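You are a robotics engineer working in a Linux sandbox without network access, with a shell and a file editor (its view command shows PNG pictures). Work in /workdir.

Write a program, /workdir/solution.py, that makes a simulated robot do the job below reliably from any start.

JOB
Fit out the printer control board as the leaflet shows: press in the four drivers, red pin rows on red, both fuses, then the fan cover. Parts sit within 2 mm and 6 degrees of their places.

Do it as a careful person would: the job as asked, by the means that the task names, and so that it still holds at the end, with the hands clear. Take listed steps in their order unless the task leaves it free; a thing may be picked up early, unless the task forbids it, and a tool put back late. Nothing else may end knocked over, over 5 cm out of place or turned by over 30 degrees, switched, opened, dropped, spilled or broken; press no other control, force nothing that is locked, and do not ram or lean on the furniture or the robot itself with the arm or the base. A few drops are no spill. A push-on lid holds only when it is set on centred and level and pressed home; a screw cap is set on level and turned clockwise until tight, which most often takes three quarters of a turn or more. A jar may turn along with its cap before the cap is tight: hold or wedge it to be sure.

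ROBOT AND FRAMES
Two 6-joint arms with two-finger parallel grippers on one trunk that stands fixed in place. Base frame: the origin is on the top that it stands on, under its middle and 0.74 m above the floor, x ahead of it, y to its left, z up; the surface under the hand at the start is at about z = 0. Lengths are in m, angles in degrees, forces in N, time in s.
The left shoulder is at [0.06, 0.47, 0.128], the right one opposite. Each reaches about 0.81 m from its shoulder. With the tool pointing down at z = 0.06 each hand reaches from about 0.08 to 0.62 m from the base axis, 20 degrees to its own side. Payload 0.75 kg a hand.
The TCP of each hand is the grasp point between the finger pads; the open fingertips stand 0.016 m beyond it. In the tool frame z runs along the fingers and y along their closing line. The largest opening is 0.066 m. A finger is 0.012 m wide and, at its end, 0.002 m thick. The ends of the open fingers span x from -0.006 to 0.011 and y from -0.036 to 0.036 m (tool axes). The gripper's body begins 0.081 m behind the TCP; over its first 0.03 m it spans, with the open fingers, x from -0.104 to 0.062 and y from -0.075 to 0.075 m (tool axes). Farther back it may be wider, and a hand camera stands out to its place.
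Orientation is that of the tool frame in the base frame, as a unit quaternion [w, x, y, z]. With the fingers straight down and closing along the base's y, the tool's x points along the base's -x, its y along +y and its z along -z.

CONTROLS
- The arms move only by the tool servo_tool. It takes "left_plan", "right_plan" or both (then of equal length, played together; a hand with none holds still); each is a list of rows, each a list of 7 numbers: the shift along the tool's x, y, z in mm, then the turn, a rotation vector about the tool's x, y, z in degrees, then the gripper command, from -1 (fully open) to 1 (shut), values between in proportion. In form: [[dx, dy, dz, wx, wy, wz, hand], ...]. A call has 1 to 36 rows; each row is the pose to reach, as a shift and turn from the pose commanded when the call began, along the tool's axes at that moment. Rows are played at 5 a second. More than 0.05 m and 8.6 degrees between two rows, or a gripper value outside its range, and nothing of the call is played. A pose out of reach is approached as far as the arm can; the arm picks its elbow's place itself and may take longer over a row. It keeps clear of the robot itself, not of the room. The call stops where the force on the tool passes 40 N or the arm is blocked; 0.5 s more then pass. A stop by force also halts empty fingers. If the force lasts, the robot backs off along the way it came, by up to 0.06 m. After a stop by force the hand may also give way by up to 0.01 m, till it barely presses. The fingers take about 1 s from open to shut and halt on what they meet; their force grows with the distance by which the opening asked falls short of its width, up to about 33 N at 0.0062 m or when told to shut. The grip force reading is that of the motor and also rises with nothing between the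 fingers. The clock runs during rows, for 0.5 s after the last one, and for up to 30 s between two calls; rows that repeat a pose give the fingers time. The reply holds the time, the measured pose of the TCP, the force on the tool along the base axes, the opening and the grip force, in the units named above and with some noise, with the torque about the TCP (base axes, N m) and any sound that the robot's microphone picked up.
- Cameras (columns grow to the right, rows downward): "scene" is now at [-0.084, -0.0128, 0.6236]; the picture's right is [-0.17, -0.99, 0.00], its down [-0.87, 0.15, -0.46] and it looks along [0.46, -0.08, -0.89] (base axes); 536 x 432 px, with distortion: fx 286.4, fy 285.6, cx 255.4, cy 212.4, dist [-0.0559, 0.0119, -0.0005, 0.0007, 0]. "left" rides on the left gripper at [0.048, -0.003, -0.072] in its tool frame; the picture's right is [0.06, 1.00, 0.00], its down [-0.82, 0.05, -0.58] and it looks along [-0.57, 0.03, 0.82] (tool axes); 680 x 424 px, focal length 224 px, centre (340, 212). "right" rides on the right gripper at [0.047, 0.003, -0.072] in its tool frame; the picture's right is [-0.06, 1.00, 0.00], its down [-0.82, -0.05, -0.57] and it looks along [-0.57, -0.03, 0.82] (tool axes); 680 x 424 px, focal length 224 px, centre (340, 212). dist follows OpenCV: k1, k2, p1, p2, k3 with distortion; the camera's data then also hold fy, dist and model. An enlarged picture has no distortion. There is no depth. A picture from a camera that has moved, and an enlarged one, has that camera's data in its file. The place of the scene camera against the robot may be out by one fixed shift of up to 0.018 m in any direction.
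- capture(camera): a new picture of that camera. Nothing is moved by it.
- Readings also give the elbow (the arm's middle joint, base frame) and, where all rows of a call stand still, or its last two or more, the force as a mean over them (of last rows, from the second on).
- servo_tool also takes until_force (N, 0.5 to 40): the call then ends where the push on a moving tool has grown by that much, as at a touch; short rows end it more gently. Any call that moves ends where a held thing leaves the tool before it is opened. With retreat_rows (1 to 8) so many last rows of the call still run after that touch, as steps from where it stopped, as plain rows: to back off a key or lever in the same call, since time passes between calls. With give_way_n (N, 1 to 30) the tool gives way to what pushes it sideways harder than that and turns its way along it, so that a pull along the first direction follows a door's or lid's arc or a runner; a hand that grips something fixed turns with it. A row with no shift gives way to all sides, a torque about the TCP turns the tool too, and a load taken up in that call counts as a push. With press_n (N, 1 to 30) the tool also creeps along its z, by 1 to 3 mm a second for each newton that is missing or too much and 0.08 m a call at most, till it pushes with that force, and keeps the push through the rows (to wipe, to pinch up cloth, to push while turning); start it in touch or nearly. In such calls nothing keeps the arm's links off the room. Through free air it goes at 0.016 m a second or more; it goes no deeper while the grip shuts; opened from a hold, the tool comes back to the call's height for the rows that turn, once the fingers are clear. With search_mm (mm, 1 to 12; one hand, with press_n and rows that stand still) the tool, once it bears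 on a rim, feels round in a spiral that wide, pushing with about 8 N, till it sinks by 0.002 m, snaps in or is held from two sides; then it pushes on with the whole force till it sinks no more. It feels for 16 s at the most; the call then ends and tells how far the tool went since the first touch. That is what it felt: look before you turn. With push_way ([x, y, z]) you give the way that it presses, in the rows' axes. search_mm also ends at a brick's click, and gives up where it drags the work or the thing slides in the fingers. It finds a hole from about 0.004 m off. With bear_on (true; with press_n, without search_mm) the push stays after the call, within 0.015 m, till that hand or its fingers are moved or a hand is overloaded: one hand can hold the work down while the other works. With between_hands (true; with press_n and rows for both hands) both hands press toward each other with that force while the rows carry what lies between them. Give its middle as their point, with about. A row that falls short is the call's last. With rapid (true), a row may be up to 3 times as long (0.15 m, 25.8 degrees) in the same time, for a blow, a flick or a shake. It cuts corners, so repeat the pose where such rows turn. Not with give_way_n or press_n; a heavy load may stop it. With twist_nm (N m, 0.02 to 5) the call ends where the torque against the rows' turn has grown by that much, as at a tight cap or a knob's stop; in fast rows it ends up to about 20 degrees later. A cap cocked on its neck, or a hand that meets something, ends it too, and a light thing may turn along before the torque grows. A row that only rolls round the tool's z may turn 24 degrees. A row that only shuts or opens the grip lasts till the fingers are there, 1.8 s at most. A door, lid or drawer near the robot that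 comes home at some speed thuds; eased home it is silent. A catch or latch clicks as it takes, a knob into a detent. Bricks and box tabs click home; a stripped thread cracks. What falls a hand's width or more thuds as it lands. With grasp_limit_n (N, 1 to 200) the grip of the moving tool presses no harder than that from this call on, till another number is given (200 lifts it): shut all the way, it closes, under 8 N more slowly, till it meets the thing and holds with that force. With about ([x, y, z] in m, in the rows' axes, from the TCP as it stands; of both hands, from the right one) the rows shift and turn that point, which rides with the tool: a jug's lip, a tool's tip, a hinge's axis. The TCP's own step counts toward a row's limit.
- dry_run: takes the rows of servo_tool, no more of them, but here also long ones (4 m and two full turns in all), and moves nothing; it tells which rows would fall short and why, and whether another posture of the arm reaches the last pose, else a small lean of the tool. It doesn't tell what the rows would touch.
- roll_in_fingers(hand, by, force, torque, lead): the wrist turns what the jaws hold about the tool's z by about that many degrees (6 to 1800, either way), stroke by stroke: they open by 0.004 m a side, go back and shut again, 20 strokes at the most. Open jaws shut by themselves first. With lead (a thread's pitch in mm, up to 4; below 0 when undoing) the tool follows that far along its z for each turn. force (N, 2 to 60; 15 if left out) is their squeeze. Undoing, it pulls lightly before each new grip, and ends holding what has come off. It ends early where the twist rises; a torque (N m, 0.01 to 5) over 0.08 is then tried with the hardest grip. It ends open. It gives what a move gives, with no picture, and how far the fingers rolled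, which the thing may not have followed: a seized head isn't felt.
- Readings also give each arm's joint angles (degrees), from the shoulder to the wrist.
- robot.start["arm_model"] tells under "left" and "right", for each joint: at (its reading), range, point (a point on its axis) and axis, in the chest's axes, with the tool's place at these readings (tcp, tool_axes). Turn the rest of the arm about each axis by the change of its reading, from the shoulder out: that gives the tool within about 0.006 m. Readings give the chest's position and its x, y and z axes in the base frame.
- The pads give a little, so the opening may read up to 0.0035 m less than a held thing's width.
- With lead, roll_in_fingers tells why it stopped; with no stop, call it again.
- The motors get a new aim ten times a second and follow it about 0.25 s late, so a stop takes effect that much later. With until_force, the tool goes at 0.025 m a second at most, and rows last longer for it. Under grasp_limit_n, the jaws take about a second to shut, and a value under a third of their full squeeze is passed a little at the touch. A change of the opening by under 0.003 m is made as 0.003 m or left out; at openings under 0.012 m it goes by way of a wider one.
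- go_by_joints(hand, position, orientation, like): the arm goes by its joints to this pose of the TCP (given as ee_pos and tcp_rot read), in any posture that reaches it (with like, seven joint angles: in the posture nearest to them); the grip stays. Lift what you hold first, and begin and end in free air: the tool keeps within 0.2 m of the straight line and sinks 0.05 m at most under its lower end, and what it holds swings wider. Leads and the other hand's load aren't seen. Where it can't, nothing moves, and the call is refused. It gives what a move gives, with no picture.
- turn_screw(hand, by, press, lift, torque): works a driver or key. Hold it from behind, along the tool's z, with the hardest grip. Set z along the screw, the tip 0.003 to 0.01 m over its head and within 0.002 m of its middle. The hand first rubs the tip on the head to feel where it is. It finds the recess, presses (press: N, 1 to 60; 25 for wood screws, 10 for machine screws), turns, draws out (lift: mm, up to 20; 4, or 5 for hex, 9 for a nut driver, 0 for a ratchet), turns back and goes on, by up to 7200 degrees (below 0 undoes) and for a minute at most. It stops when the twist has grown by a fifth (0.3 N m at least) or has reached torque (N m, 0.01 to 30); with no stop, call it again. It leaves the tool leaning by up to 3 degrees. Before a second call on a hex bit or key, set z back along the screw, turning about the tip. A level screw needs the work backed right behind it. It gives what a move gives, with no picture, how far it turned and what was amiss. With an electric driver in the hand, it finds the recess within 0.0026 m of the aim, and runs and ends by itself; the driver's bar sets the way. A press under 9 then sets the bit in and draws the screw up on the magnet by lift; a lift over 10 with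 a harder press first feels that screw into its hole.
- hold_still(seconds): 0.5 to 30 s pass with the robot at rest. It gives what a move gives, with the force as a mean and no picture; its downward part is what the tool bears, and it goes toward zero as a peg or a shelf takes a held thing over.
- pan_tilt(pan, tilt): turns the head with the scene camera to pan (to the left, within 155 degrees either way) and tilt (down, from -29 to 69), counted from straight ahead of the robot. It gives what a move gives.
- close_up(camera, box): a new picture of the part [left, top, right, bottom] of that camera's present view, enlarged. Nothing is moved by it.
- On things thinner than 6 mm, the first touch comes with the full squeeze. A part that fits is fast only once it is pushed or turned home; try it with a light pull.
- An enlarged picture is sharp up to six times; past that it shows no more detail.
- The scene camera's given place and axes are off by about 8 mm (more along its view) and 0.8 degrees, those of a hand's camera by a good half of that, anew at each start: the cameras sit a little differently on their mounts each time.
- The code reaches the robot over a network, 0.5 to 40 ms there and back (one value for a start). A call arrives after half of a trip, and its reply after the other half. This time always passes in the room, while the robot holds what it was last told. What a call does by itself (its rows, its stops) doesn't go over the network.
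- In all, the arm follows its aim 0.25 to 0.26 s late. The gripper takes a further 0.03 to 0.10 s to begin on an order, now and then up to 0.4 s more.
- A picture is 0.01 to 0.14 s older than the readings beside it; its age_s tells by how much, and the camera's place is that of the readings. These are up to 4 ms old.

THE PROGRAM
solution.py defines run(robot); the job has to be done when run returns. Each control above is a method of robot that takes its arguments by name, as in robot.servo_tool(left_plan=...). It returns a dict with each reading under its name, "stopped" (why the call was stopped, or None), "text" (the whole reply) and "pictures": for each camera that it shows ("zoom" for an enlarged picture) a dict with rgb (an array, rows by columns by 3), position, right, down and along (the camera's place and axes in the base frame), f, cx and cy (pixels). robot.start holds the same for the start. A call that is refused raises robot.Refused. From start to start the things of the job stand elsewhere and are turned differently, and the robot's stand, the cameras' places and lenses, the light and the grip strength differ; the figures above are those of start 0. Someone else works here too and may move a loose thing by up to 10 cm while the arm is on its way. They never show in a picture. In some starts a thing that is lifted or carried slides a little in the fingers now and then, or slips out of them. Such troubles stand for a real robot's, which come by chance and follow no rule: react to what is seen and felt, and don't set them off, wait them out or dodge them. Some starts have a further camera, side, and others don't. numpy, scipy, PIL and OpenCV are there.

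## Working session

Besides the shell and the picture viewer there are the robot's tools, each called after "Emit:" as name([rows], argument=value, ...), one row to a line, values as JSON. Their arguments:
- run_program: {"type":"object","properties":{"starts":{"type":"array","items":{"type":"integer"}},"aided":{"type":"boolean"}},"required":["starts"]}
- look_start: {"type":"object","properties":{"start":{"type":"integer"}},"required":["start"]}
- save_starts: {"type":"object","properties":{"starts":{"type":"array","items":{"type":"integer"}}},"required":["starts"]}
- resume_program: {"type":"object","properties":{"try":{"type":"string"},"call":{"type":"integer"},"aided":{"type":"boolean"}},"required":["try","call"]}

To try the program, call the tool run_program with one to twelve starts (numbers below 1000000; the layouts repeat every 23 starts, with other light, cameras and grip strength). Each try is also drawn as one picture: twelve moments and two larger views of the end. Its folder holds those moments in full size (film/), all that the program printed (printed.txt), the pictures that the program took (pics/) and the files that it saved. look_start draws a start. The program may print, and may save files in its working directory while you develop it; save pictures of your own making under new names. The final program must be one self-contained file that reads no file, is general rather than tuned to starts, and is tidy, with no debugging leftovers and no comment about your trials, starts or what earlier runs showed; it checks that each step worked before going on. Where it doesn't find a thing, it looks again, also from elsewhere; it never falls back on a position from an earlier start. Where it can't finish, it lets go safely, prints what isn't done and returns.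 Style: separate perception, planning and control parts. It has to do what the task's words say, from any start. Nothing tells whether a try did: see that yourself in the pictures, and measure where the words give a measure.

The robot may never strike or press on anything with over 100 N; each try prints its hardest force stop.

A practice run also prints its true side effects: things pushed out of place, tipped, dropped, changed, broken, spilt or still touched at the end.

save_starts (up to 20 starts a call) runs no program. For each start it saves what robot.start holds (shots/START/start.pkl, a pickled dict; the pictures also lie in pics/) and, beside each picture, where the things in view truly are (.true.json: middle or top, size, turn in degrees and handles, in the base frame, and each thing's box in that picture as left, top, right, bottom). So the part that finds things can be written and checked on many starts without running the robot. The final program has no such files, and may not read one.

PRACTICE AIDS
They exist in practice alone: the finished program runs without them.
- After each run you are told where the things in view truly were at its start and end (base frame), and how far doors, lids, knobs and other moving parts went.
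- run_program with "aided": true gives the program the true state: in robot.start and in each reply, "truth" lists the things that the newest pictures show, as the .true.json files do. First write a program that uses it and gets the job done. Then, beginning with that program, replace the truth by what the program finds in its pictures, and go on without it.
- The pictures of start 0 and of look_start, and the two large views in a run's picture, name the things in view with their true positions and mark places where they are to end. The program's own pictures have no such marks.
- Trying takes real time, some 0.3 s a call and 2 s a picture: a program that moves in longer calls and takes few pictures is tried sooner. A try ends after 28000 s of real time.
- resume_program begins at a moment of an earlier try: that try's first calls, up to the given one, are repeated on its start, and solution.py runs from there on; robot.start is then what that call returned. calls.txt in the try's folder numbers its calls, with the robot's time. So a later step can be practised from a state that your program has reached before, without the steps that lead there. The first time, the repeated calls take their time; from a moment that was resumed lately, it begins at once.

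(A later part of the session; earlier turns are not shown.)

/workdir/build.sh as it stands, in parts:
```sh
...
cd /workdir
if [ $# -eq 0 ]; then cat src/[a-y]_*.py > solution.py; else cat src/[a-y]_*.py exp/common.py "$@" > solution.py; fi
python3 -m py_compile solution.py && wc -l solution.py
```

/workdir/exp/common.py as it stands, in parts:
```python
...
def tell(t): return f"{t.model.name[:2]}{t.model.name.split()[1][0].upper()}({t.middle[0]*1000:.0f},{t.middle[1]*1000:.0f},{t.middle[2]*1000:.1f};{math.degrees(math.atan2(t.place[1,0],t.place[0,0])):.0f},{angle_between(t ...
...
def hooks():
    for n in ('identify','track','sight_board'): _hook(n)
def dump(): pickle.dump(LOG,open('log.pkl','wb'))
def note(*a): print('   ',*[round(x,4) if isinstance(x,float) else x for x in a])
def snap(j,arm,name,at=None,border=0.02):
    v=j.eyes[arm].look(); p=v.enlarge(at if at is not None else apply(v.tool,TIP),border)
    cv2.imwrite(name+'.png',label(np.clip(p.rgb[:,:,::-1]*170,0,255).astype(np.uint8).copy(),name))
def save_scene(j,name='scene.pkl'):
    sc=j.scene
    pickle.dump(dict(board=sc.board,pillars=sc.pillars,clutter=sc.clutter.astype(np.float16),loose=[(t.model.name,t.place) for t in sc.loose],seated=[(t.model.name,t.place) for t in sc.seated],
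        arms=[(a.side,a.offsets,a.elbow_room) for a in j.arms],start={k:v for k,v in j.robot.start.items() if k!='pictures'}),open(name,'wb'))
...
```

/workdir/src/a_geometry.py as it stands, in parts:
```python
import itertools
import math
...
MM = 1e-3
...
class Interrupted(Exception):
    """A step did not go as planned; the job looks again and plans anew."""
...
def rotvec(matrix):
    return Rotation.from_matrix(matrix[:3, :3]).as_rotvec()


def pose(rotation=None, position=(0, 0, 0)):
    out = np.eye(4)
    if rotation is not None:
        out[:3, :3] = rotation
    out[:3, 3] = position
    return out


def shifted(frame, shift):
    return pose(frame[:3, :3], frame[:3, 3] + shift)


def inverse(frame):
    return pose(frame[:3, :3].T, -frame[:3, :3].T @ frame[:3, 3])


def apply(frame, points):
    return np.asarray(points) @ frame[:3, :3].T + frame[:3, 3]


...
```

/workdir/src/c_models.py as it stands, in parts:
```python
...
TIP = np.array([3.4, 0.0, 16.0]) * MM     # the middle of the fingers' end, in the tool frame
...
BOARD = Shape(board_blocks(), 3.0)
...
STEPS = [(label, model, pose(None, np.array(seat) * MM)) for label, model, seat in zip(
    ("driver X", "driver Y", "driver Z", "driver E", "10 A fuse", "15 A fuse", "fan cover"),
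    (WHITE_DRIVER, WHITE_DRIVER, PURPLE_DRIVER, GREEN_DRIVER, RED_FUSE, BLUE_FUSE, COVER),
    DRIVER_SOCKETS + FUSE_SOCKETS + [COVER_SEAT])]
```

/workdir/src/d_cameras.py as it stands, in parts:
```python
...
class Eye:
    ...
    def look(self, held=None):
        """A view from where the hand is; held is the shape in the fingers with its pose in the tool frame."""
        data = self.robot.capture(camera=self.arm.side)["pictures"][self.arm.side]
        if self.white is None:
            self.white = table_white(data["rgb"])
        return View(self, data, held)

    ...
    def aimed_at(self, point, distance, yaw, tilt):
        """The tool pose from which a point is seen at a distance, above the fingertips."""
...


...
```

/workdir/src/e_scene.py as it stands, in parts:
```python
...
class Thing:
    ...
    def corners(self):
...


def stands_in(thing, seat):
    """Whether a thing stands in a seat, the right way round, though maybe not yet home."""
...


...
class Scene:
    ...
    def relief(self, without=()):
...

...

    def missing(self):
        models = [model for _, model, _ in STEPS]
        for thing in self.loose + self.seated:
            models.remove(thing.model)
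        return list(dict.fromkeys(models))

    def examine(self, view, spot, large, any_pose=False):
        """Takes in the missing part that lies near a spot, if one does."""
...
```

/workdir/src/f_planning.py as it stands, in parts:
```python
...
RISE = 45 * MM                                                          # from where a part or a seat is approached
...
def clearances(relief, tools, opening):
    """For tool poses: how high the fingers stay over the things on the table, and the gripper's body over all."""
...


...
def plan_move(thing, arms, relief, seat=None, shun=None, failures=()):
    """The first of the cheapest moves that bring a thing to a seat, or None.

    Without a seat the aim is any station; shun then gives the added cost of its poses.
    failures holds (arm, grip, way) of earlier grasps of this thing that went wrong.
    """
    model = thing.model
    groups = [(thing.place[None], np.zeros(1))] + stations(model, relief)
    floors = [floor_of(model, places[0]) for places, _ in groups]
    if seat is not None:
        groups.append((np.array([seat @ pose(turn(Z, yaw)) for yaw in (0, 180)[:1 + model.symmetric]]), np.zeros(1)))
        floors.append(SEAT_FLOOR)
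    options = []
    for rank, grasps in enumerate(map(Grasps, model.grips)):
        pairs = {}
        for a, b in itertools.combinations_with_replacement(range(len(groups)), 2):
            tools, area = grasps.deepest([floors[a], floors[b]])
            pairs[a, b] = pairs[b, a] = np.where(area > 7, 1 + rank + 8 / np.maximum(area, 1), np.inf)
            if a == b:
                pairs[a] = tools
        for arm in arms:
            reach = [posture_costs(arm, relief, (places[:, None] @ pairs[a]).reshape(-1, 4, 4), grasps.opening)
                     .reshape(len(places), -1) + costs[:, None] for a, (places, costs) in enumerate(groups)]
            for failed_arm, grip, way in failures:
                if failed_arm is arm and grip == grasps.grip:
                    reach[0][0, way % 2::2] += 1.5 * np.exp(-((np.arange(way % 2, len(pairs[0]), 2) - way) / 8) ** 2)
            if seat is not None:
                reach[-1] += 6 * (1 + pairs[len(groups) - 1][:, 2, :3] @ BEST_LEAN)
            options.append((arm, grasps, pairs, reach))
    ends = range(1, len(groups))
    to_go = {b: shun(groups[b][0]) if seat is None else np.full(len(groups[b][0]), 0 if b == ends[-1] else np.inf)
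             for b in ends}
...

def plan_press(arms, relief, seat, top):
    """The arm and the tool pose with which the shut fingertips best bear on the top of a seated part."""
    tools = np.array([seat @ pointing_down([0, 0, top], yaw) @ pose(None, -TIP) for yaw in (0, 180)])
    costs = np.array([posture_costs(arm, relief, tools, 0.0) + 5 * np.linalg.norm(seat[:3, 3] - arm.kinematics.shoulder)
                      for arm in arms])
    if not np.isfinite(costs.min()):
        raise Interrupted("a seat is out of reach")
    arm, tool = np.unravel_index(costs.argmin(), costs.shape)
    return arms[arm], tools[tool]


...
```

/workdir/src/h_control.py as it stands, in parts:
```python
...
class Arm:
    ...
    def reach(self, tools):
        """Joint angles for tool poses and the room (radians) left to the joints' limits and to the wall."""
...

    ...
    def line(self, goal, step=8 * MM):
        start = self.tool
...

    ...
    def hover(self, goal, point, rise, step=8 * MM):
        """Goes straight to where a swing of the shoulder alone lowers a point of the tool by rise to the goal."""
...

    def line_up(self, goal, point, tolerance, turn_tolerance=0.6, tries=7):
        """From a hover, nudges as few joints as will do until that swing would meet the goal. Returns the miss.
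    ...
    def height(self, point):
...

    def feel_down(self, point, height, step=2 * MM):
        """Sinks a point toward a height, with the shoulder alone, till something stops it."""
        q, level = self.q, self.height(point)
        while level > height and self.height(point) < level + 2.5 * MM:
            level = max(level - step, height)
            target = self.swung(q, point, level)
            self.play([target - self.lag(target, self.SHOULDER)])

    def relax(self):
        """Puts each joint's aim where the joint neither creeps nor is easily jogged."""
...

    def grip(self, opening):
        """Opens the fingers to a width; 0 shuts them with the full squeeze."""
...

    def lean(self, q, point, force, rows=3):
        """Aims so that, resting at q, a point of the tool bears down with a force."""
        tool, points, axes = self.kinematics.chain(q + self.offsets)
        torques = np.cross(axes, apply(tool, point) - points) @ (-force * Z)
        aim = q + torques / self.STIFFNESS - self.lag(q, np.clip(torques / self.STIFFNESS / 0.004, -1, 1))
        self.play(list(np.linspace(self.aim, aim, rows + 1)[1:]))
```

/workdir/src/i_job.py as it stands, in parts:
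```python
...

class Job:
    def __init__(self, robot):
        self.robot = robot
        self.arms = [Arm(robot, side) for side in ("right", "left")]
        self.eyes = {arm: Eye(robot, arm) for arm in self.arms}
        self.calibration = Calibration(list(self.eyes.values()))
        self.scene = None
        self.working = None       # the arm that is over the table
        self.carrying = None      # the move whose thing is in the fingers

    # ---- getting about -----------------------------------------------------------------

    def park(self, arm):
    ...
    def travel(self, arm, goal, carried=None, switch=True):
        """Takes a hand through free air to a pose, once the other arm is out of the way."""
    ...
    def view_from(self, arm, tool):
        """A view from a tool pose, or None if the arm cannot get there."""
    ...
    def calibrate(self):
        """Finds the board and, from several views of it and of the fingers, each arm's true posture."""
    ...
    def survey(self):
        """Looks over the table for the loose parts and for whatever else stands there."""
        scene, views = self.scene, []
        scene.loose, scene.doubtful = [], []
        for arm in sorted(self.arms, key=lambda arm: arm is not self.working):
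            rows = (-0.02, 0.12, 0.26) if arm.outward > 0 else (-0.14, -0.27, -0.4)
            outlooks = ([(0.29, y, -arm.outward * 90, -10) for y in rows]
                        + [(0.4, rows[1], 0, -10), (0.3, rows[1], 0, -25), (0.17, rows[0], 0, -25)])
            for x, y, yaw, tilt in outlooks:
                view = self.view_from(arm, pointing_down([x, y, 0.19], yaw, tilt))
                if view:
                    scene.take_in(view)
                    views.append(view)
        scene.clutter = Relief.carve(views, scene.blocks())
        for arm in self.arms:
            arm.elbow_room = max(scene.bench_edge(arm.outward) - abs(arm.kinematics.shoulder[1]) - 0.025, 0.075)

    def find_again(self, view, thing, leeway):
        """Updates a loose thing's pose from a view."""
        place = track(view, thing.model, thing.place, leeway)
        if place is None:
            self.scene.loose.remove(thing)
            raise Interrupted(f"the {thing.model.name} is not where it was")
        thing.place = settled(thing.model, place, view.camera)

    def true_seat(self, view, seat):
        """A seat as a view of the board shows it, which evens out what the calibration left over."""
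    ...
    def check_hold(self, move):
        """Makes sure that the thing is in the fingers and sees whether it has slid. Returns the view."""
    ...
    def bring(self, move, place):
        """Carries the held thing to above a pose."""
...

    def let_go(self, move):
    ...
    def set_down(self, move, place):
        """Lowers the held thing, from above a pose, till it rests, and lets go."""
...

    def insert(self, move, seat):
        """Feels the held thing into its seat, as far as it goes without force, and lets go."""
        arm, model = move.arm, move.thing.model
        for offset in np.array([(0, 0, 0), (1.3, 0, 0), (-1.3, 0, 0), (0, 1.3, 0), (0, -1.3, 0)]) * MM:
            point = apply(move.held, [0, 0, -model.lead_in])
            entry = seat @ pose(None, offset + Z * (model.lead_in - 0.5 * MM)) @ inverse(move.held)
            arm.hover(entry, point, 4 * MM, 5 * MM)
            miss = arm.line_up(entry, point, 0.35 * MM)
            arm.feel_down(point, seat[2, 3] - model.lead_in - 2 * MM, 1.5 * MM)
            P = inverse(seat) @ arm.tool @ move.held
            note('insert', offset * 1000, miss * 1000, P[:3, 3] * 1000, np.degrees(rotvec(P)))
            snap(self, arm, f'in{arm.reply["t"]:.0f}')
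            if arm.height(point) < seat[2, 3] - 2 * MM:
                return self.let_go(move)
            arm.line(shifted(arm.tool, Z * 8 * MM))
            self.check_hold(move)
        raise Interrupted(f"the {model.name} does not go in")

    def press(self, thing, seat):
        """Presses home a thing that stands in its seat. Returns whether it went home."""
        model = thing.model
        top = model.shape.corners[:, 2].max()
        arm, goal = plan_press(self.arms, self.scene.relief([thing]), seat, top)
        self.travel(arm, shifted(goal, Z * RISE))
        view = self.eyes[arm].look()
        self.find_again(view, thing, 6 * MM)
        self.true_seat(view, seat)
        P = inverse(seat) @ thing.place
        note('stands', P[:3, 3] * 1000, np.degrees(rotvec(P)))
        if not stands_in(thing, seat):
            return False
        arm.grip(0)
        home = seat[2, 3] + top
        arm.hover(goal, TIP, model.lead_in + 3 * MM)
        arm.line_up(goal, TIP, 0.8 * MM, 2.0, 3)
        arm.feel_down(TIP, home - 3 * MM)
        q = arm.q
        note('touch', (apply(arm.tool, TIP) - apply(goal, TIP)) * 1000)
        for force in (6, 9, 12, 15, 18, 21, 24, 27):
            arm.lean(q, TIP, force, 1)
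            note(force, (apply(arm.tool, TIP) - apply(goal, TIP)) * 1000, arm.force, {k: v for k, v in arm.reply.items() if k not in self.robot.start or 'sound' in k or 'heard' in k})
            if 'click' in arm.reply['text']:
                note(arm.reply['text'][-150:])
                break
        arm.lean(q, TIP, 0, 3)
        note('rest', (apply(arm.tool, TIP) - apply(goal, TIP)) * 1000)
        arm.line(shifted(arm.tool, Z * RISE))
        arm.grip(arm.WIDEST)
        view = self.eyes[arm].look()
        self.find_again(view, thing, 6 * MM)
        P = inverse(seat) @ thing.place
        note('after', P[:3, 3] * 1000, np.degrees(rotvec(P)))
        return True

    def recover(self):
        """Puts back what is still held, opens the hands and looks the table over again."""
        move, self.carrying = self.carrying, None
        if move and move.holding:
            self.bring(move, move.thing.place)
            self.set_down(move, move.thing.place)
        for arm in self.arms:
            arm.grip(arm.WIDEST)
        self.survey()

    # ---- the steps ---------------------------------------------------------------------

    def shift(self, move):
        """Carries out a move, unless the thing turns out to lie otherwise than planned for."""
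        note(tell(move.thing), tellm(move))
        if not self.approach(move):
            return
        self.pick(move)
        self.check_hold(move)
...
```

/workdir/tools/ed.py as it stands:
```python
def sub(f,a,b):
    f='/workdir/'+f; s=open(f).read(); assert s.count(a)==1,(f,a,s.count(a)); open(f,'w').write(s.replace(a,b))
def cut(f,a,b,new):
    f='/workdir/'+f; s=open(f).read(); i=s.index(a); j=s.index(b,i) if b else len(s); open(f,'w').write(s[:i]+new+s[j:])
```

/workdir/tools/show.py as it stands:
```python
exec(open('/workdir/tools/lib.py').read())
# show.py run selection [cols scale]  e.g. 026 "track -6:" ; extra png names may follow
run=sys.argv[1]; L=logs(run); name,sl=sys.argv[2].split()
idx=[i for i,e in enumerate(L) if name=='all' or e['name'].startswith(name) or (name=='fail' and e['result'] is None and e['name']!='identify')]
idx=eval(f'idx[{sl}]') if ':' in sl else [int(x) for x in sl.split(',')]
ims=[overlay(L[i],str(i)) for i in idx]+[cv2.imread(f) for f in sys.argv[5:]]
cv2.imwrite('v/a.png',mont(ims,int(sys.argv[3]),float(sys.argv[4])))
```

Emit:
run_program(starts=[0])

```text
start 0: the program crashed; ended at 214 s after 201 calls; force stops 0; side effects: none; picture: runs/032_start0/film.png
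truly, at the start (base frame, m): white motor driver middle [0.406, -0.221, 0.008], turned -156.0 degrees; white motor driver middle [0.138, -0.162, 0.008], turned -119.0 degrees; purple motor driver middle [0.329, -0.172, 0.008], turned 161.0 degrees; green motor driver middle [0.407, -0.117, 0.008], turned -51.0 degrees; red blade fuse middle [0.395, -0.186, 0.002], turned -135.0 degrees; blue blade fuse middle [0.292, 0.098, 0.002], turned -90.0 degrees; fan cover middle [0.246, 0.178, 0.024], turned 178.0 degrees; control board leaflet middle [0.598, -0.006, 0.133], turned -86.0 degrees; yellow air duct middle [0.364, 0.231, 0.011], turned -90.0 degrees; green air duct middle [0.42, 0.241, 0.011], turned -90.0 degrees; fuse holder middle [0.235, -0.198, 0.006], turned -90.0 degrees; fan shroud middle [0.39, 0.31, 0.023], turned -90.0 degrees; carriage front plate middle [0.27, 0.325, 0.014], turned -90.0 degrees; hot end middle [0.403, 0.375, 0.011], turned -90.0 degrees
truly, at the end (base frame, m): white motor driver middle [0.406, -0.221, 0.008], turned -156.0 degrees; white motor driver middle [0.138, -0.162, 0.008], turned -119.0 degrees; purple motor driver middle [0.329, -0.172, 0.008], turned 161.0 degrees; green motor driver middle [0.407, -0.117, 0.008], turned -51.0 degrees; red blade fuse middle [0.276, 0.015, 0.022], turned 89.0 degrees; blue blade fuse middle [0.37, 0.131, 0.002], turned -90.0 degrees; fan cover middle [0.246, 0.178, 0.024], turned 178.0 degrees; yellow air duct middle [0.364, 0.231, 0.011], turned -90.0 degrees; green air duct middle [0.42, 0.241, 0.011], turned -90.0 degrees; carriage front plate middle [0.27, 0.325, 0.014], turned -90.0 degrees; fan shroud middle [0.39, 0.31, 0.023], turned -90.0 degrees; fuse holder middle [0.235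, -0.198, 0.006], turned -90.0 degrees; hot end middle [0.403, 0.375, 0.011], turned -90.0 degrees; control board leaflet middle [0.598, -0.006, 0.133], turned -86.0 degrees; wheel spacer middle [0.217, 0.449, 0.005], turned 90.0 degrees; hot end clamp middle [0.425, 0.44, 0.013], turned -90.0 degrees
08 -0.15 -0.03] [ 0.05 -0.08  0.55]
    pick miss [ 0.19  0.46 -0.26] opening 0.0179
    held 0.0179 0.9459 [-0.22 -0.3  -0.28] [-0.02  0.04  0.09]
    held 0.0179 0.9671 [-0.   -0.01 -0.  ] [-0.   -0.05  0.  ]
    board 0.81 447 [0.79 0.18 0.53] [-0.44  0.07 -0.11]
stall [ 0.23 -0.17  7.5 ]
    held 0.0179 0.9789 [ 0.01  0.05 -0.17] [-0.01 -0.65  0.06]
4 [0.71 0.29 4.82] [2.6 3.4 9.4] None
6 [1.07 0.13 2.95] [ 3.9  5.8 13.1] None
    held 0.0182 0.9665 [ 0.14 -0.06  0.02] [ 0.01  0.77 -0.05]
    board 0.84 587 [0.11 0.32 0.32] [ 0.23 -0.13  0.08]
    stands [0.59 0.82 3.84] [-8.85 -0.72 -0.93]
    touch [ 0.16 -1.73  3.95]
    6 [-0.11 -1.81  2.77] [ 3.3 -8.2 15. ] {"left joints allow a turn about the tool's z of": [60.0, -280.0]}
    9 [-0.21 -1.75  2.76] [ 1.6 -1.  13.3] {"left joints allow a turn about the tool's z of": [60.0, -280.0]}
    12 [-0.41  1.49 -0.95] [ 3.2 -4.  14.2] {"left joints allow a turn about the tool's z of": [60.0, -280.0], 'heard': 'snap'}
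    15 [-0.31  1.77 -1.15] [ 2.3 -2.9 16. ] {"left joints allow a turn about the tool's z of": [60.0, -280.0]}
    18 [-0.65  1.75 -1.34] [ 0.7  1.9 16.4] {"left joints allow a turn about the tool's z of": [60.0, -280.0]}
    21 [-0.66  1.87 -1.42] [ 3.8 -5.4 21.4] {"left joints allow a turn about the tool's z of": [60.0, -280.0]}
    24 [-0.8   1.98 -1.43] [ 1.1 -1.8 20.9] {"left joints allow a turn about the tool's z of": [60.0, -280.0]}
    27 [-0.78  2.09 -1.53] [ 3.9 -6.9 25.8] {"left joints allow a turn about the tool's z of": [60.0, -280.0]}
    rest [-0.09 -0.97  2.47]
    after [ 0.61 -0.01 -1.  ] [ 0.49  1.66 -0.74]
True
left grip1 tilt -43->44 to SEAT cost 2.56
    again 0.8802 0.2329
    take 0.0413 6 [-0.04 -0.04 -0.  ] [-0.   -0.    0.14]
    pick miss [-0.18  0.49 -1.11] opening 0.0
Traceback (most recent call last):
  File "solution.py", line 1836, in run
    try: run2(robot)
         ~~~~^^^^^^^
  File "solution.py", line 1846, in run2
    j.approach(m); j.pick(m); j.check_hold(m); j.bring(m,m.end); v=j.check_hold(m); S=j.true_seat(v,m.end); arm=m.arm
                              ~~~~~~~~~~~~^^^
  File "solution.py", line 1627, in check_hold
    raise Interrupted(f"the {model.name} is not in the fingers")
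<run_path>.Interrupted: the blue fuse is not in the fingers
```

```bash
cd /workdir; cat > /tmp/p.py <<'E'
exec(open('/workdir/tools/ed.py').read())
cut('src/i_job.py','    def insert(self','    def recover','''    def insert(self, move):
        """Feels the held thing into its seat, as far as it goes with a light push, and lets go."""
        arm, model = move.arm, move.thing.model
        for offset in np.array([(0, 0, 0), (0, 0, 0), (1.2, 0, 0), (-1.2, 0, 0), (0, 1, 0), (0, -1, 0)]) * MM:
            seat = self.true_seat(self.check_hold(move), move.end)
            entry = seat @ pose(None, offset + Z * (model.lead_in - 1 * MM)) @ inverse(move.held)
            if min(clearances(self.scene.relief(), seat @ inverse(move.held), move.grasps.opening)) < -3 * MM:
                raise Interrupted(f"the {model.name} has slid too far in the fingers")
            point = apply(move.held, [0, 0, -model.lead_in])
            arm.hover(entry, point, 4 * MM, 5 * MM)
            miss = arm.line_up(entry, point, 0.3 * MM)
            bottom = seat[2, 3] - model.lead_in
            arm.feel_down(point, bottom - 2 * MM, 1.5 * MM, 3.5 * MM)
            rep = lambda: apply(inverse(seat) @ arm.tool, point) * 1000 + Z * model.lead_in * 1000
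            steps = [rep()]
            for force in (3, 5, 7):
                if arm.height(point) > bottom + 2.5 * MM:
                    arm.lean(arm.q, point, force)
                    steps.append(rep())
            note('insert', offset * 1000, miss * 1000, *steps, arm.reply.get('heard'))
            if arm.height(point) < bottom + 4.2 * MM:
                return self.let_go(move)
            snap(self, arm, f'in{arm.reply["t"]:.0f}')
            arm.relax()
            arm.line(shifted(arm.tool, Z * 30 * MM), 5 * MM)
        raise Interrupted(f"the {model.name} does not go in")

    def press(self, thing, seat):
        """Presses home a thing that stands in its seat. Returns whether it went home."""
        model = thing.model
        arm, goal = plan_press(self.arms, self.scene.relief([thing]), seat, model.shape.corners[:, 2].max())
        self.travel(arm, shifted(goal, Z * RISE))
        view = self.eyes[arm].look()
        self.find_again(view, thing, 6 * MM)
        seen = self.true_seat(view, seat)
        P = inverse(seen) @ thing.place
        note('stands', P[:3, 3] * 1000, np.degrees(rotvec(P)))
        if not stands_in(thing, seen):
            return False
        goal = shifted(goal, seen[:3, 3] - seat[:3, 3])
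        home = apply(goal, TIP)[2]
        arm.grip(0)
        arm.hover(shifted(goal, Z * 2 * MM), TIP, 6 * MM)
        arm.line_up(shifted(goal, Z * 2 * MM), TIP, 0.8 * MM, 2.0, 3)
        arm.feel_down(TIP, home - 3 * MM, 2 * MM, 3.5 * MM)
        q, snapped, steps = arm.q, False, [round((arm.height(TIP) - home) * 1000, 2)]
        for force in range(7, 32, 3):
            arm.lean(q, TIP, force)
            steps.append(round((arm.height(TIP) - home) * 1000, 2))
            if snapped or np.linalg.norm(arm.force) > 35:
                break
            snapped = "snap" in arm.reply.get("heard", "")
        left = arm.height(TIP) - home
        note('press', [float(x) for x in steps], force, snapped, arm.force, (apply(arm.tool, TIP) - apply(goal, TIP)) * 1000)
        arm.lean(q, TIP, 0, 3)
        arm.line(shifted(arm.tool, Z * RISE))
        arm.grip(arm.WIDEST)
        view = self.eyes[arm].look()
        self.find_again(view, thing, 6 * MM)
        P = inverse(seen) @ thing.place
        note('after', P[:3, 3] * 1000, np.degrees(rotvec(P)))
        return stands_in(thing, seen) and left < (1.2 if snapped else 0.5) * MM

''')
cut('src/i_job.py','        self.check_hold(move)\n        self.bring(move, move.end)',None,'''        self.check_hold(move)
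        self.bring(move, move.end)
        if move.seating:
            self.insert(move)
        else:
            self.check_hold(move)
            self.set_down(move, move.end)

    def advance(self, model, seat):
        """Takes the next action toward seating a part. Returns whether it is home."""
        scene = self.scene
        if not scene.of(model):
            self.search(model)
        for thing in scene.of(model):
            if stands_in(thing, seat):
                if not self.press(thing, seat):
                    return False
                scene.loose.remove(thing)
                scene.seated.append(Thing(model, seat))
                return True
        move = plan_step(scene, self.arms, model, seat, self.failures)
        if move is None:
            save_scene(self)
            raise Interrupted(f"the {model.name} cannot be reached")
        self.shift(move)
        return False

    def fit(self, model, seat):
        """Works on one step till it is done, or has gone wrong too often. Returns whether it is done."""
        troubles = 0
        for _ in range(20):
            try:
                if self.upset:
                    self.recover()
                if self.advance(model, self.scene.board @ seat):
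                    return True
            except (Interrupted, self.robot.Refused) as trouble:
                print(f"Looking again: {trouble}")
                note('TROUBLE', self.working.reply['t'], trouble)
                self.upset, troubles = True, troubles + 1
                if troubles > TROUBLES:
                    break
        return False

    def withdraw(self):
        """Leaves both hands empty and clear of the work."""
        for action in (self.put_back, *(functools.partial(self.park, arm) for arm in self.arms)):
            try:
                action()
            except (Interrupted, self.robot.Refused) as trouble:
                print(f"While withdrawing: {trouble}")


def run(robot):
    job, steps = Job(robot), list(STEPS)
    while steps and job.fit(*steps[0][1:]):
        note('DONE', steps[0][0], job.working.reply['t'])
        steps.pop(0)
    job.withdraw()
    print("Not done: " + ", ".join(label for label, _, _ in steps) if steps else "All parts are pressed home.")
''')
cut('src/i_job.py','    def recover','    # ---- the steps','''    def put_back(self):
        """Sets down what is still held where it came from, and opens the hands."""
        move = self.carrying
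        if move and move.holding:
            self.bring(move, move.thing.place)
            self.set_down(move, move.thing.place)
        self.carrying = None
        for arm in self.arms:
            arm.grip(arm.WIDEST)

    def recover(self):
        """Gets back to empty hands and a known table."""
        self.put_back()
        if self.scene is None:
            self.calibrate()
        self.survey()
        self.upset = False
        note('survey', [m.name for m in self.scene.missing()], ' '.join(tell(t) for t in self.scene.loose))

''')
sub('src/i_job.py','''is in the fingers
''','''is in the fingers
        self.upset = True         # whether the table has to be looked over anew
        self.failures = []        # moves whose grasp did not hold
''')
sub('src/i_job.py','''    def find_again''','''    def views_of(self, spot, distance):
        """Views of a spot from different sides, by the nearer arm first."""
        for arm in sorted(self.arms, key=lambda arm: np.linalg.norm(arm.kinematics.shoulder - spot)):
            for yaw, tilt in ((90, -15), (0, -20), (180, -20), (-90, -30), (45, 20)):
                view = self.view_from(arm, self.eyes[arm].aimed_at(spot, distance, -arm.outward * yaw, tilt))
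                if view:
                    yield view

    def search(self, model):
        """Looks closely at all that the survey left in doubt, till it finds a part."""
        scene = self.scene
        for spot in scene.doubts(model.large):
            note('doubt', spot * 1000)
            for view in itertools.islice(self.views_of(spot, 0.24 if model.large else 0.15), 2):
                if scene.examine(view, spot, model.large, any_pose=True):
                    break
            if scene.of(model):
                return
        save_scene(self)
        raise Interrupted(f"the {model.name} was not found")

    def find_again''')
sub('src/i_job.py','''        scene.loose, scene.doubtful = [], []
''','''        scene.loose, scene.doubtful = [thing for thing in scene.loose if scene.over_board(thing.middle)], []
''')
sub('src/i_job.py','''class Job:
''','''TROUBLES = 4      # how often a step may go wrong before it is given up


class Job:
''')
sub('src/i_job.py','''            raise Interrupted(f"the {model.name} is not in the fingers")''','''            self.failures.append(move)
            raise Interrupted(f"the {model.name} is not in the fingers")''')
sub('src/a_geometry.py','import itertools','import functools\nimport itertools')
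sub('src/e_scene.py','''    def missing(self):''','''    def of(self, model):
        return [thing for thing in self.loose if thing.model is model]

    def over_board(self, point):
        return bool(np.all(np.abs(apply(inverse(self.board), point)[:2]) < BOARD.corners[:, :2].max(0)))

    def doubts(self, large):
        """The doubtful spots that no known part accounts for, the most promising first."""
        groups = []
        for spot, _, table in (entry for entry in self.doubtful if entry[1] == large):
            near = [group for group in groups if np.linalg.norm(group[0] - spot) < (50 if large else 14) * MM]
            if near:
                near[0][1] += table
            elif all(np.linalg.norm(thing.corners - spot, axis=1).min() > 10 * MM for thing in self.loose):
                groups.append([spot, table])
        return [spot for spot, _ in sorted(groups, key=lambda group: -group[1])]

    def missing(self):''')
sub('src/f_planning.py','''    failures holds (arm, grip, way) of earlier grasps of this thing that went wrong.''','''    Grasps like those of the failures, earlier moves from the same place, are avoided.''')
cut('src/f_planning.py','            for failed_arm, grip, way','            if seat is not None:\n                reach[-1]','''            for failed in failures:
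                if failed.grasps.grip == grasps.grip and np.linalg.norm(failed.thing.middle - thing.middle) < 5 * MM:
                    nearness = np.sum(pairs[0][:, :3, 2] * pairs[0][failed.way, :3, 2], axis=1) - 1
                    reach[0] += (1.5 if failed.arm is arm else 0.7) * np.exp(nearness / 0.03)
''')
sub('src/f_planning.py','''def plan_press(''','''def plan_step(scene, arms, model, seat, failures):
    """The next move toward a seat: of a part of this model, or of another one that is in the way. None if none helps."""

    def cheapest(without):
        moves = [plan_move(thing, arms, scene.relief([thing, without]), seat, failures=failures)
                 for thing in scene.of(model)]
        return min(filter(None, moves), key=lambda move: move.cost, default=None)

    def distance(thing, point):
        return np.linalg.norm((apply(thing.place, thing.model.shape.edge_points) - point)[:, :2], axis=1).min()

    def aside(thing, points):
        return plan_move(thing, arms, scene.relief([thing]), failures=failures, shun=lambda places: sum(
            4 * np.maximum(1 - np.linalg.norm(places[:, :3, 3] - point, axis=1) / 0.2, 0) for point in points))

    points = [seat[:3, 3]] + [thing.middle for thing in scene.of(model)]
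    others = sorted((thing for thing in scene.loose if thing.model is not model),
                    key=lambda thing: min(distance(thing, point) for point in points))
    for thing in others:
        if distance(thing, points[0]) < 30 * MM and thing.corners[:, 2].max() > seat[2, 3]:
            return aside(thing, points)
    move = cheapest(None)
    for thing in others[:2] if move is None or move.cost > 7 else []:
        freed = cheapest(thing)
        clearing = aside(thing, points) if freed else None
        if clearing and (move is None or clearing.cost + freed.cost < move.cost):
            return clearing
    return move


def plan_press(''')
sub('src/h_control.py','''    def feel_down(self, point, height, step=2 * MM):
        """Sinks a point toward a height, with the shoulder alone, till something stops it."""''','''    def feel_down(self, point, height, step=2 * MM, patience=2.5 * MM):
        """Sinks a point toward a height, with the shoulder alone, till it lags by so much."""''')
sub('src/h_control.py','level + 2.5 * MM','level + patience')
sub('src/h_control.py','def lean(self, q, point, force, rows=3)','def lean(self, q, point, force, rows=1)')
sub('exp/common.py',"def note(*a): print('   ',*[round(x,4) if isinstance(x,float) else x for x in a])","def note(*a): print(*[round(x,3) if isinstance(x,float) else x for x in a],file=open('notes.txt','a'))")
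E
python3 /tmp/p.py
cat > exp/full.py <<'E'
_run=run
def run(robot):
    hooks()
    try: _run(robot)
    finally: dump()
E
./build.sh exp/full.py
```

```text
1951 solution.py
```

Emit:
run_program(starts=[0])

```text
start 0: the program ran to its end; ended at 912 s after 887 calls; force stops 0; side effects: none; picture: runs/033_start0/film.png
truly, at the start (base frame, m): white motor driver middle [0.406, -0.221, 0.008], turned -156.0 degrees; white motor driver middle [0.138, -0.162, 0.008], turned -119.0 degrees; purple motor driver middle [0.329, -0.172, 0.008], turned 161.0 degrees; green motor driver middle [0.407, -0.117, 0.008], turned -51.0 degrees; red blade fuse middle [0.395, -0.186, 0.002], turned -135.0 degrees; blue blade fuse middle [0.292, 0.098, 0.002], turned -90.0 degrees; fan cover middle [0.246, 0.178, 0.024], turned 178.0 degrees; control board leaflet middle [0.598, -0.006, 0.133], turned -86.0 degrees; yellow air duct middle [0.364, 0.231, 0.011], turned -90.0 degrees; green air duct middle [0.42, 0.241, 0.011], turned -90.0 degrees; fuse holder middle [0.235, -0.198, 0.006], turned -90.0 degrees; fan shroud middle [0.39, 0.31, 0.023], turned -90.0 degrees; carriage front plate middle [0.27, 0.325, 0.014], turned -90.0 degrees; hot end middle [0.403, 0.375, 0.011], turned -90.0 degrees
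truly, at the end (base frame, m): white motor driver middle [0.128, -0.149, 0.011], turned -51.0 degrees; white motor driver middle [0.328, 0.018, 0.025], turned -90.0 degrees; purple motor driver middle [0.329, -0.172, 0.008], turned 161.0 degrees; green motor driver middle [0.407, -0.117, 0.008], turned -51.0 degrees; red blade fuse middle [0.395, -0.186, 0.002], turned -135.0 degrees; blue blade fuse middle [0.292, 0.098, 0.002], turned -90.0 degrees; fan cover middle [0.246, 0.178, 0.024], turned 178.0 degrees; wheel spacer middle [0.217, 0.449, 0.005], turned 90.0 degrees; carriage front plate middle [0.27, 0.325, 0.014], turned -90.0 degrees; wheel spacer middle [0.217, 0.493, 0.005], turned 90.0 degrees; carriage back plate middle [0.31, 0.515, 0.027], turned -90.0 degrees; hot end middle [0.403, 0.375, 0.011], turned -90.0 degrees; wheel spacer middle [0.217, 0.537, 0.005], turned 90.0 degrees; hot end clamp middle [0.425, 0.44, 0.013], turned -90.0 degrees; fan shroud middle [0.39, 0.31, 0.023], turned -90.0 degrees; wheel spacer middle [0.217, 0.581, 0.005], turned 90.0 degrees
Looking again: the white driver is not where it was
Looking again: the white driver is not where it was
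Looking again: the white driver does not go in
Looking again: the white driver does not go in
Looking again: the white driver does not go in
Not done: driver X, driver Y, driver Z, driver E, 10 A fuse, 15 A fuse, fan cover
```

```bash
cd /workdir; head -80 runs/033_start0/notes.txt | cut -c1-170; ls runs/033_start0/*.png runs/033_start0/*.jpg | xargs -n1 basename | tr '\n' ' '
```

```text
survey [] blF(291,98,2.2;0,87) faC(246,178,24.0;-14,90) grD(407,-116,7.5;-141,105) whD(138,-161,7.5;151,105) reF(394,-186,2.2;-45,87) puD(328,-172,7.5;70,105) whD(405,-22
whD(138,-161,7.5;151,105) right grip0 tilt -17->-17 to whD(120,-270,7.5;0,105) cost 3.57
TROUBLE 142.9 the white driver is not where it was
survey [] reF(395,-186,2.2;135,87) puD(329,-171,7.5;70,105) whD(68,-165,7.5;157,105) whD(405,-221,7.5;113,105) grD(406,-119,11.2;-13,106) blF(291,98,2.2;-180,87) faC(246,
whD(68,-165,7.5;157,105) right grip0 tilt -33->58 to whD(120,-150,12.3;-100,14) cost 2.68
again 0.175 0.074
take 0.801 396 [-0.2  -0.18 -0.13] [-0.05 -0.28  0.15]
pick miss [-0.07 -0.86 -1.04] opening 0.013
held 0.013 0.957 [-0.77 -0.27 -0.26] [-0.1   0.15 -0.46]
held 0.013 0.897 [0.   0.03 0.12] [-0.05  0.46 -0.06]
down [-0.18 -0.17 -2.02]
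whD(120,-150,11.0;-100,0) right grip0 tilt 12->12 to SEAT cost 1.11
again 3.153 0.507
take 0.668 290 [-0.5  -0.2  -0.09] [ 0.   -0.17  0.05]
pick miss [ 0.5  -0.19 -0.05] opening 0.013
held 0.013 0.972 [-0.27 -0.37 -0.38] [-0.04  0.15 -0.09]
held 0.013 0.935 [ 0.15  0.   -0.01] [-0.01  0.03  0.03]
board 0.66 352 [ 0.36 -0.55 -0.53] [-0.04 -0.15 -0.02]
insert [0. 0. 0.] 0.506 [ 0.29 -0.65  6.58] [ 0.37 -0.73  6.58] [-0.86 -1.77  3.01] [-0.87 -1.77  2.8 ] None
whD(328,16,26.4;-0,0) right grip0 tilt 12->12 to SEAT cost 1.11
TROUBLE 295.0 the white driver is not where it was
survey ['white driver'] reF(394,-185,2.2;-45,87) puD(328,-171,7.5;70,105) whD(405,-221,7.5;113,105) grD(407,-117,7.5;-142,105) blF(291,98,2.2;-180,87) faC(246,178,24.0;-1
whD(405,-221,7.5;113,105) right grip0 tilt -21->-21 to whD(120,-270,7.5;0,105) cost 3.61
again 0.908 0.093
take 0.821 474 [ 0.01 -0.01  0.13] [-0.16 -0.08  0.09]
pick miss [ 0.49 -0.18 -0.27] opening 0.013
held 0.013 0.921 [ 1.3  -0.6   0.14] [-0.1  -0.53 -1.32]
held 0.013 0.899 [-0.08  0.04  0.02] [-0.09  0.09 -0.06]
down [ 1.04 -0.5  -0.63]
whD(121,-271,7.5;-0,105) right grip0 tilt -37->54 to whD(120,-150,12.3;40,14) cost 2.42
again 0.183 0.133
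take 0.934 426 [ 0.31 -0.35  0.06] [-0.05 -0.12  0.01]
pick miss [-0.37  1.21  0.04] opening 0.013
held 0.013 0.993 [-0.48 -0.28 -0.71] [-0.1   0.34  0.01]
held 0.013 0.882 [ 1.07 -0.04  0.4 ] [ 0.01 -0.14 -0.14]
down [ 0.41 -0.35 -1.85]
whD(120,-150,11.0;40,0) right grip0 tilt 12->12 to SEAT cost 1.11
again 4.553 0.354
take 0.498 245 [ 0.33 -0.42 -0.08] [0.12 0.13 0.01]
pick miss [0.8  0.04 0.01] opening 0.013
held 0.013 0.948 [-0.31 -0.15 -0.26] [-0.03  0.33  0.03]
held 0.013 0.928 [ 0.14 -0.   -0.09] [-0.01 -0.12  0.01]
board 0.63 321 [ 0.16 -0.39 -0.56] [-0.05 -0.16  0.02]
insert [0. 0. 0.] 0.427 [ 1.72  2.1  18.17] [ 1.65  1.27 17.76] [ 1.91 -2.11 16.86] [ 1.87 -2.68 16.73] None
held 0.013 0.908 [ 0.56  0.04 -0.36] [-0.06  4.28  0.44]
board 0.61 310 [ 0.13 -0.45 -0.28] [-0.03 -0.18  0.02]
insert [0. 0. 0.] 0.226 [ 1.92  1.41 18.48] [ 1.89 -0.3  18.15] [ 2.08 -2.35 17.12] [ 2.06 -3.44 16.73] None
held 0.013 0.93 [ 0.   -0.01 -0.02] [-0.02  0.06 -0.05]
board 0.65 324 [ 0.09 -0.62 -0.51] [-0.06 -0.18  0.03]
insert [1.2 0.  0. ] 0.107 [ 2.45  1.77 17.95] [ 2.33  0.02 17.64] [ 2.56 -2.13 16.72] [ 2.11 -3.05 16.2 ] None
held 0.013 0.932 [ 0.22 -0.04 -0.31] [-0.03  1.64  0.28]
board 0.58 313 [ 0.21 -0.45 -0.57] [-0.06 -0.19  0.01]
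insert [-1.2  0.   0. ] 0.544 [ 0.36  0.81 16.4 ] [ 0.65 -0.42 15.79] [ 0.53 -0.87 15.78] [ 0.68 -1.15 15.56] None
held 0.013 0.938 [ 0.03 -0.01  0.03] [-0.02  0.38 -0.05]
board 0.64 315 [ 0.12 -0.23 -0.7 ] [-0.08 -0.18  0.03]
insert [0. 1. 0.] 0.134 [ 1.98  4.47 24.69] [ 1.86  3.58 24.27] [ 2.02  2.05 23.96] [ 2.15  0.99 23.47] None
held 0.013 0.941 [ 0.07  0.03 -0.05] [-0.01  0.85  0.11]
board 0.57 280 [ 0.08 -0.38 -0.64] [-0.08 -0.16 -0.  ]
insert [ 0. -1.  0.] 0.194 [ 2.15  1.58 23.21] [ 2.05  1.41 23.21] [ 1.96  0.99 23.11] [ 1.55  0.03 23.17] None
TROUBLE 531.2 the white driver does not go in
down [2.08 0.93 2.09]
survey ['white driver'] reF(394,-186,2.2;-45,87) puD(328,-171,7.5;70,105) whD(125,-150,11.0;40,0) grD(408,-116,7.5;-142,105) blF(291,98,2.2;-180,87) faC(246,178,24.0;174,
whD(125,-150,11.0;40,0) right grip0 tilt 12->12 to SEAT cost 1.11
again 2.161 0.063
take 0.506 246 [ 0.25 -0.25 -0.08] [ 0.14  0.08 -0.02]
pick miss [-0.08  0.01 -1.04] opening 0.013
held 0.013 0.966 [-0.59 -0.2  -0.29] [-0.    0.45 -0.03]
held 0.013 0.956 [ 0.17  0.03 -0.13] [ 0.01 -0.18 -0.02]
board 0.61 315 [ 0.2  -0.71 -0.47] [-0.04 -0.18 -0.02]
insert [0. 0. 0.] 1.415 [ 1.58  0.34 17.49] [ 1.62  0.21 17.36] [ 1.62  0.05 17.34] [ 1.48 -0.17 17.32] None
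held 0.013 0.945 [ 0.11  0.07 -0.07] [-0.03  0.99  0.38]
board 0.6 311 [-0.02 -0.35 -0.55] [-0.04 -0.15 -0.01]
insert [0. 0. 0.] 0.504 [ 1.82  2.7  23.46] [ 1.8   2.53 23.34] [ 1.73  2.35 23.33] [ 1.63  2.12 23.29] None
held 0.013 0.936 [-0.49 -0.02 -0.06] [-0.03  1.66  0.28]
board 0.59 315 [ 0.24 -0.32 -0.64] [-0.08 -0.16  0.01]
insert [1.2 0.  0. ] 0.228 [ 3.19  3.74 23.53] [ 3.14  3.74 23.43] [ 3.09  3.57 23.4 ] [ 3.07  3.46 23.39] None
held 0.013 0.939 [ 0.05 -0.    0.09] [-0.02  1.67  0.1 ]
board 0.56 287 [-0.03 -0.42 -0.69] [-0.1  -0.14  0.02]
insert [-1.2  0.   0. ] 0.454 [ 0.27  3.36 23.59] [ 0.25  3.31 23.57] [ 0.2   3.11 23.47] [ 0.17  2.89 23.56] None
held 0.013 0.945 [-0.04 -0.    0.18] [-0.01  0.5  -0.05]
film.png in457.png in473.png in484.png in500.png in516.png in528.png in629.png in645.png in661.png in677.png in693.png in707.png in808.png in824.png in839.png in855.png in871.png in885.png seat0267.jpg seat0444.jpg seat0460.jpg seat0476.jpg seat0487.jpg seat0503.jpg seat0519.jpg seat0616.jpg seat0632.jpg seat0648.jpg seat0664.jpg seat0680.jpg seat0696.jpg seat0795.jpg seat0811.jpg seat0826.jpg seat0842.jpg seat0858.jpg seat0874.jpg take0215.jpg take0258.jpg take0359.jpg take0398.jpg take0436.jpg take0609.jpg take0787.jpg 
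```

```bash
cd /workdir; r=runs/033_start0; python3 tools/show.py 033 "fail :" 2 1.1 $r/seat0267.jpg $r/take0258.jpg $r/take0436.jpg $r/take0398.jpg
```

```text
(no output)
```

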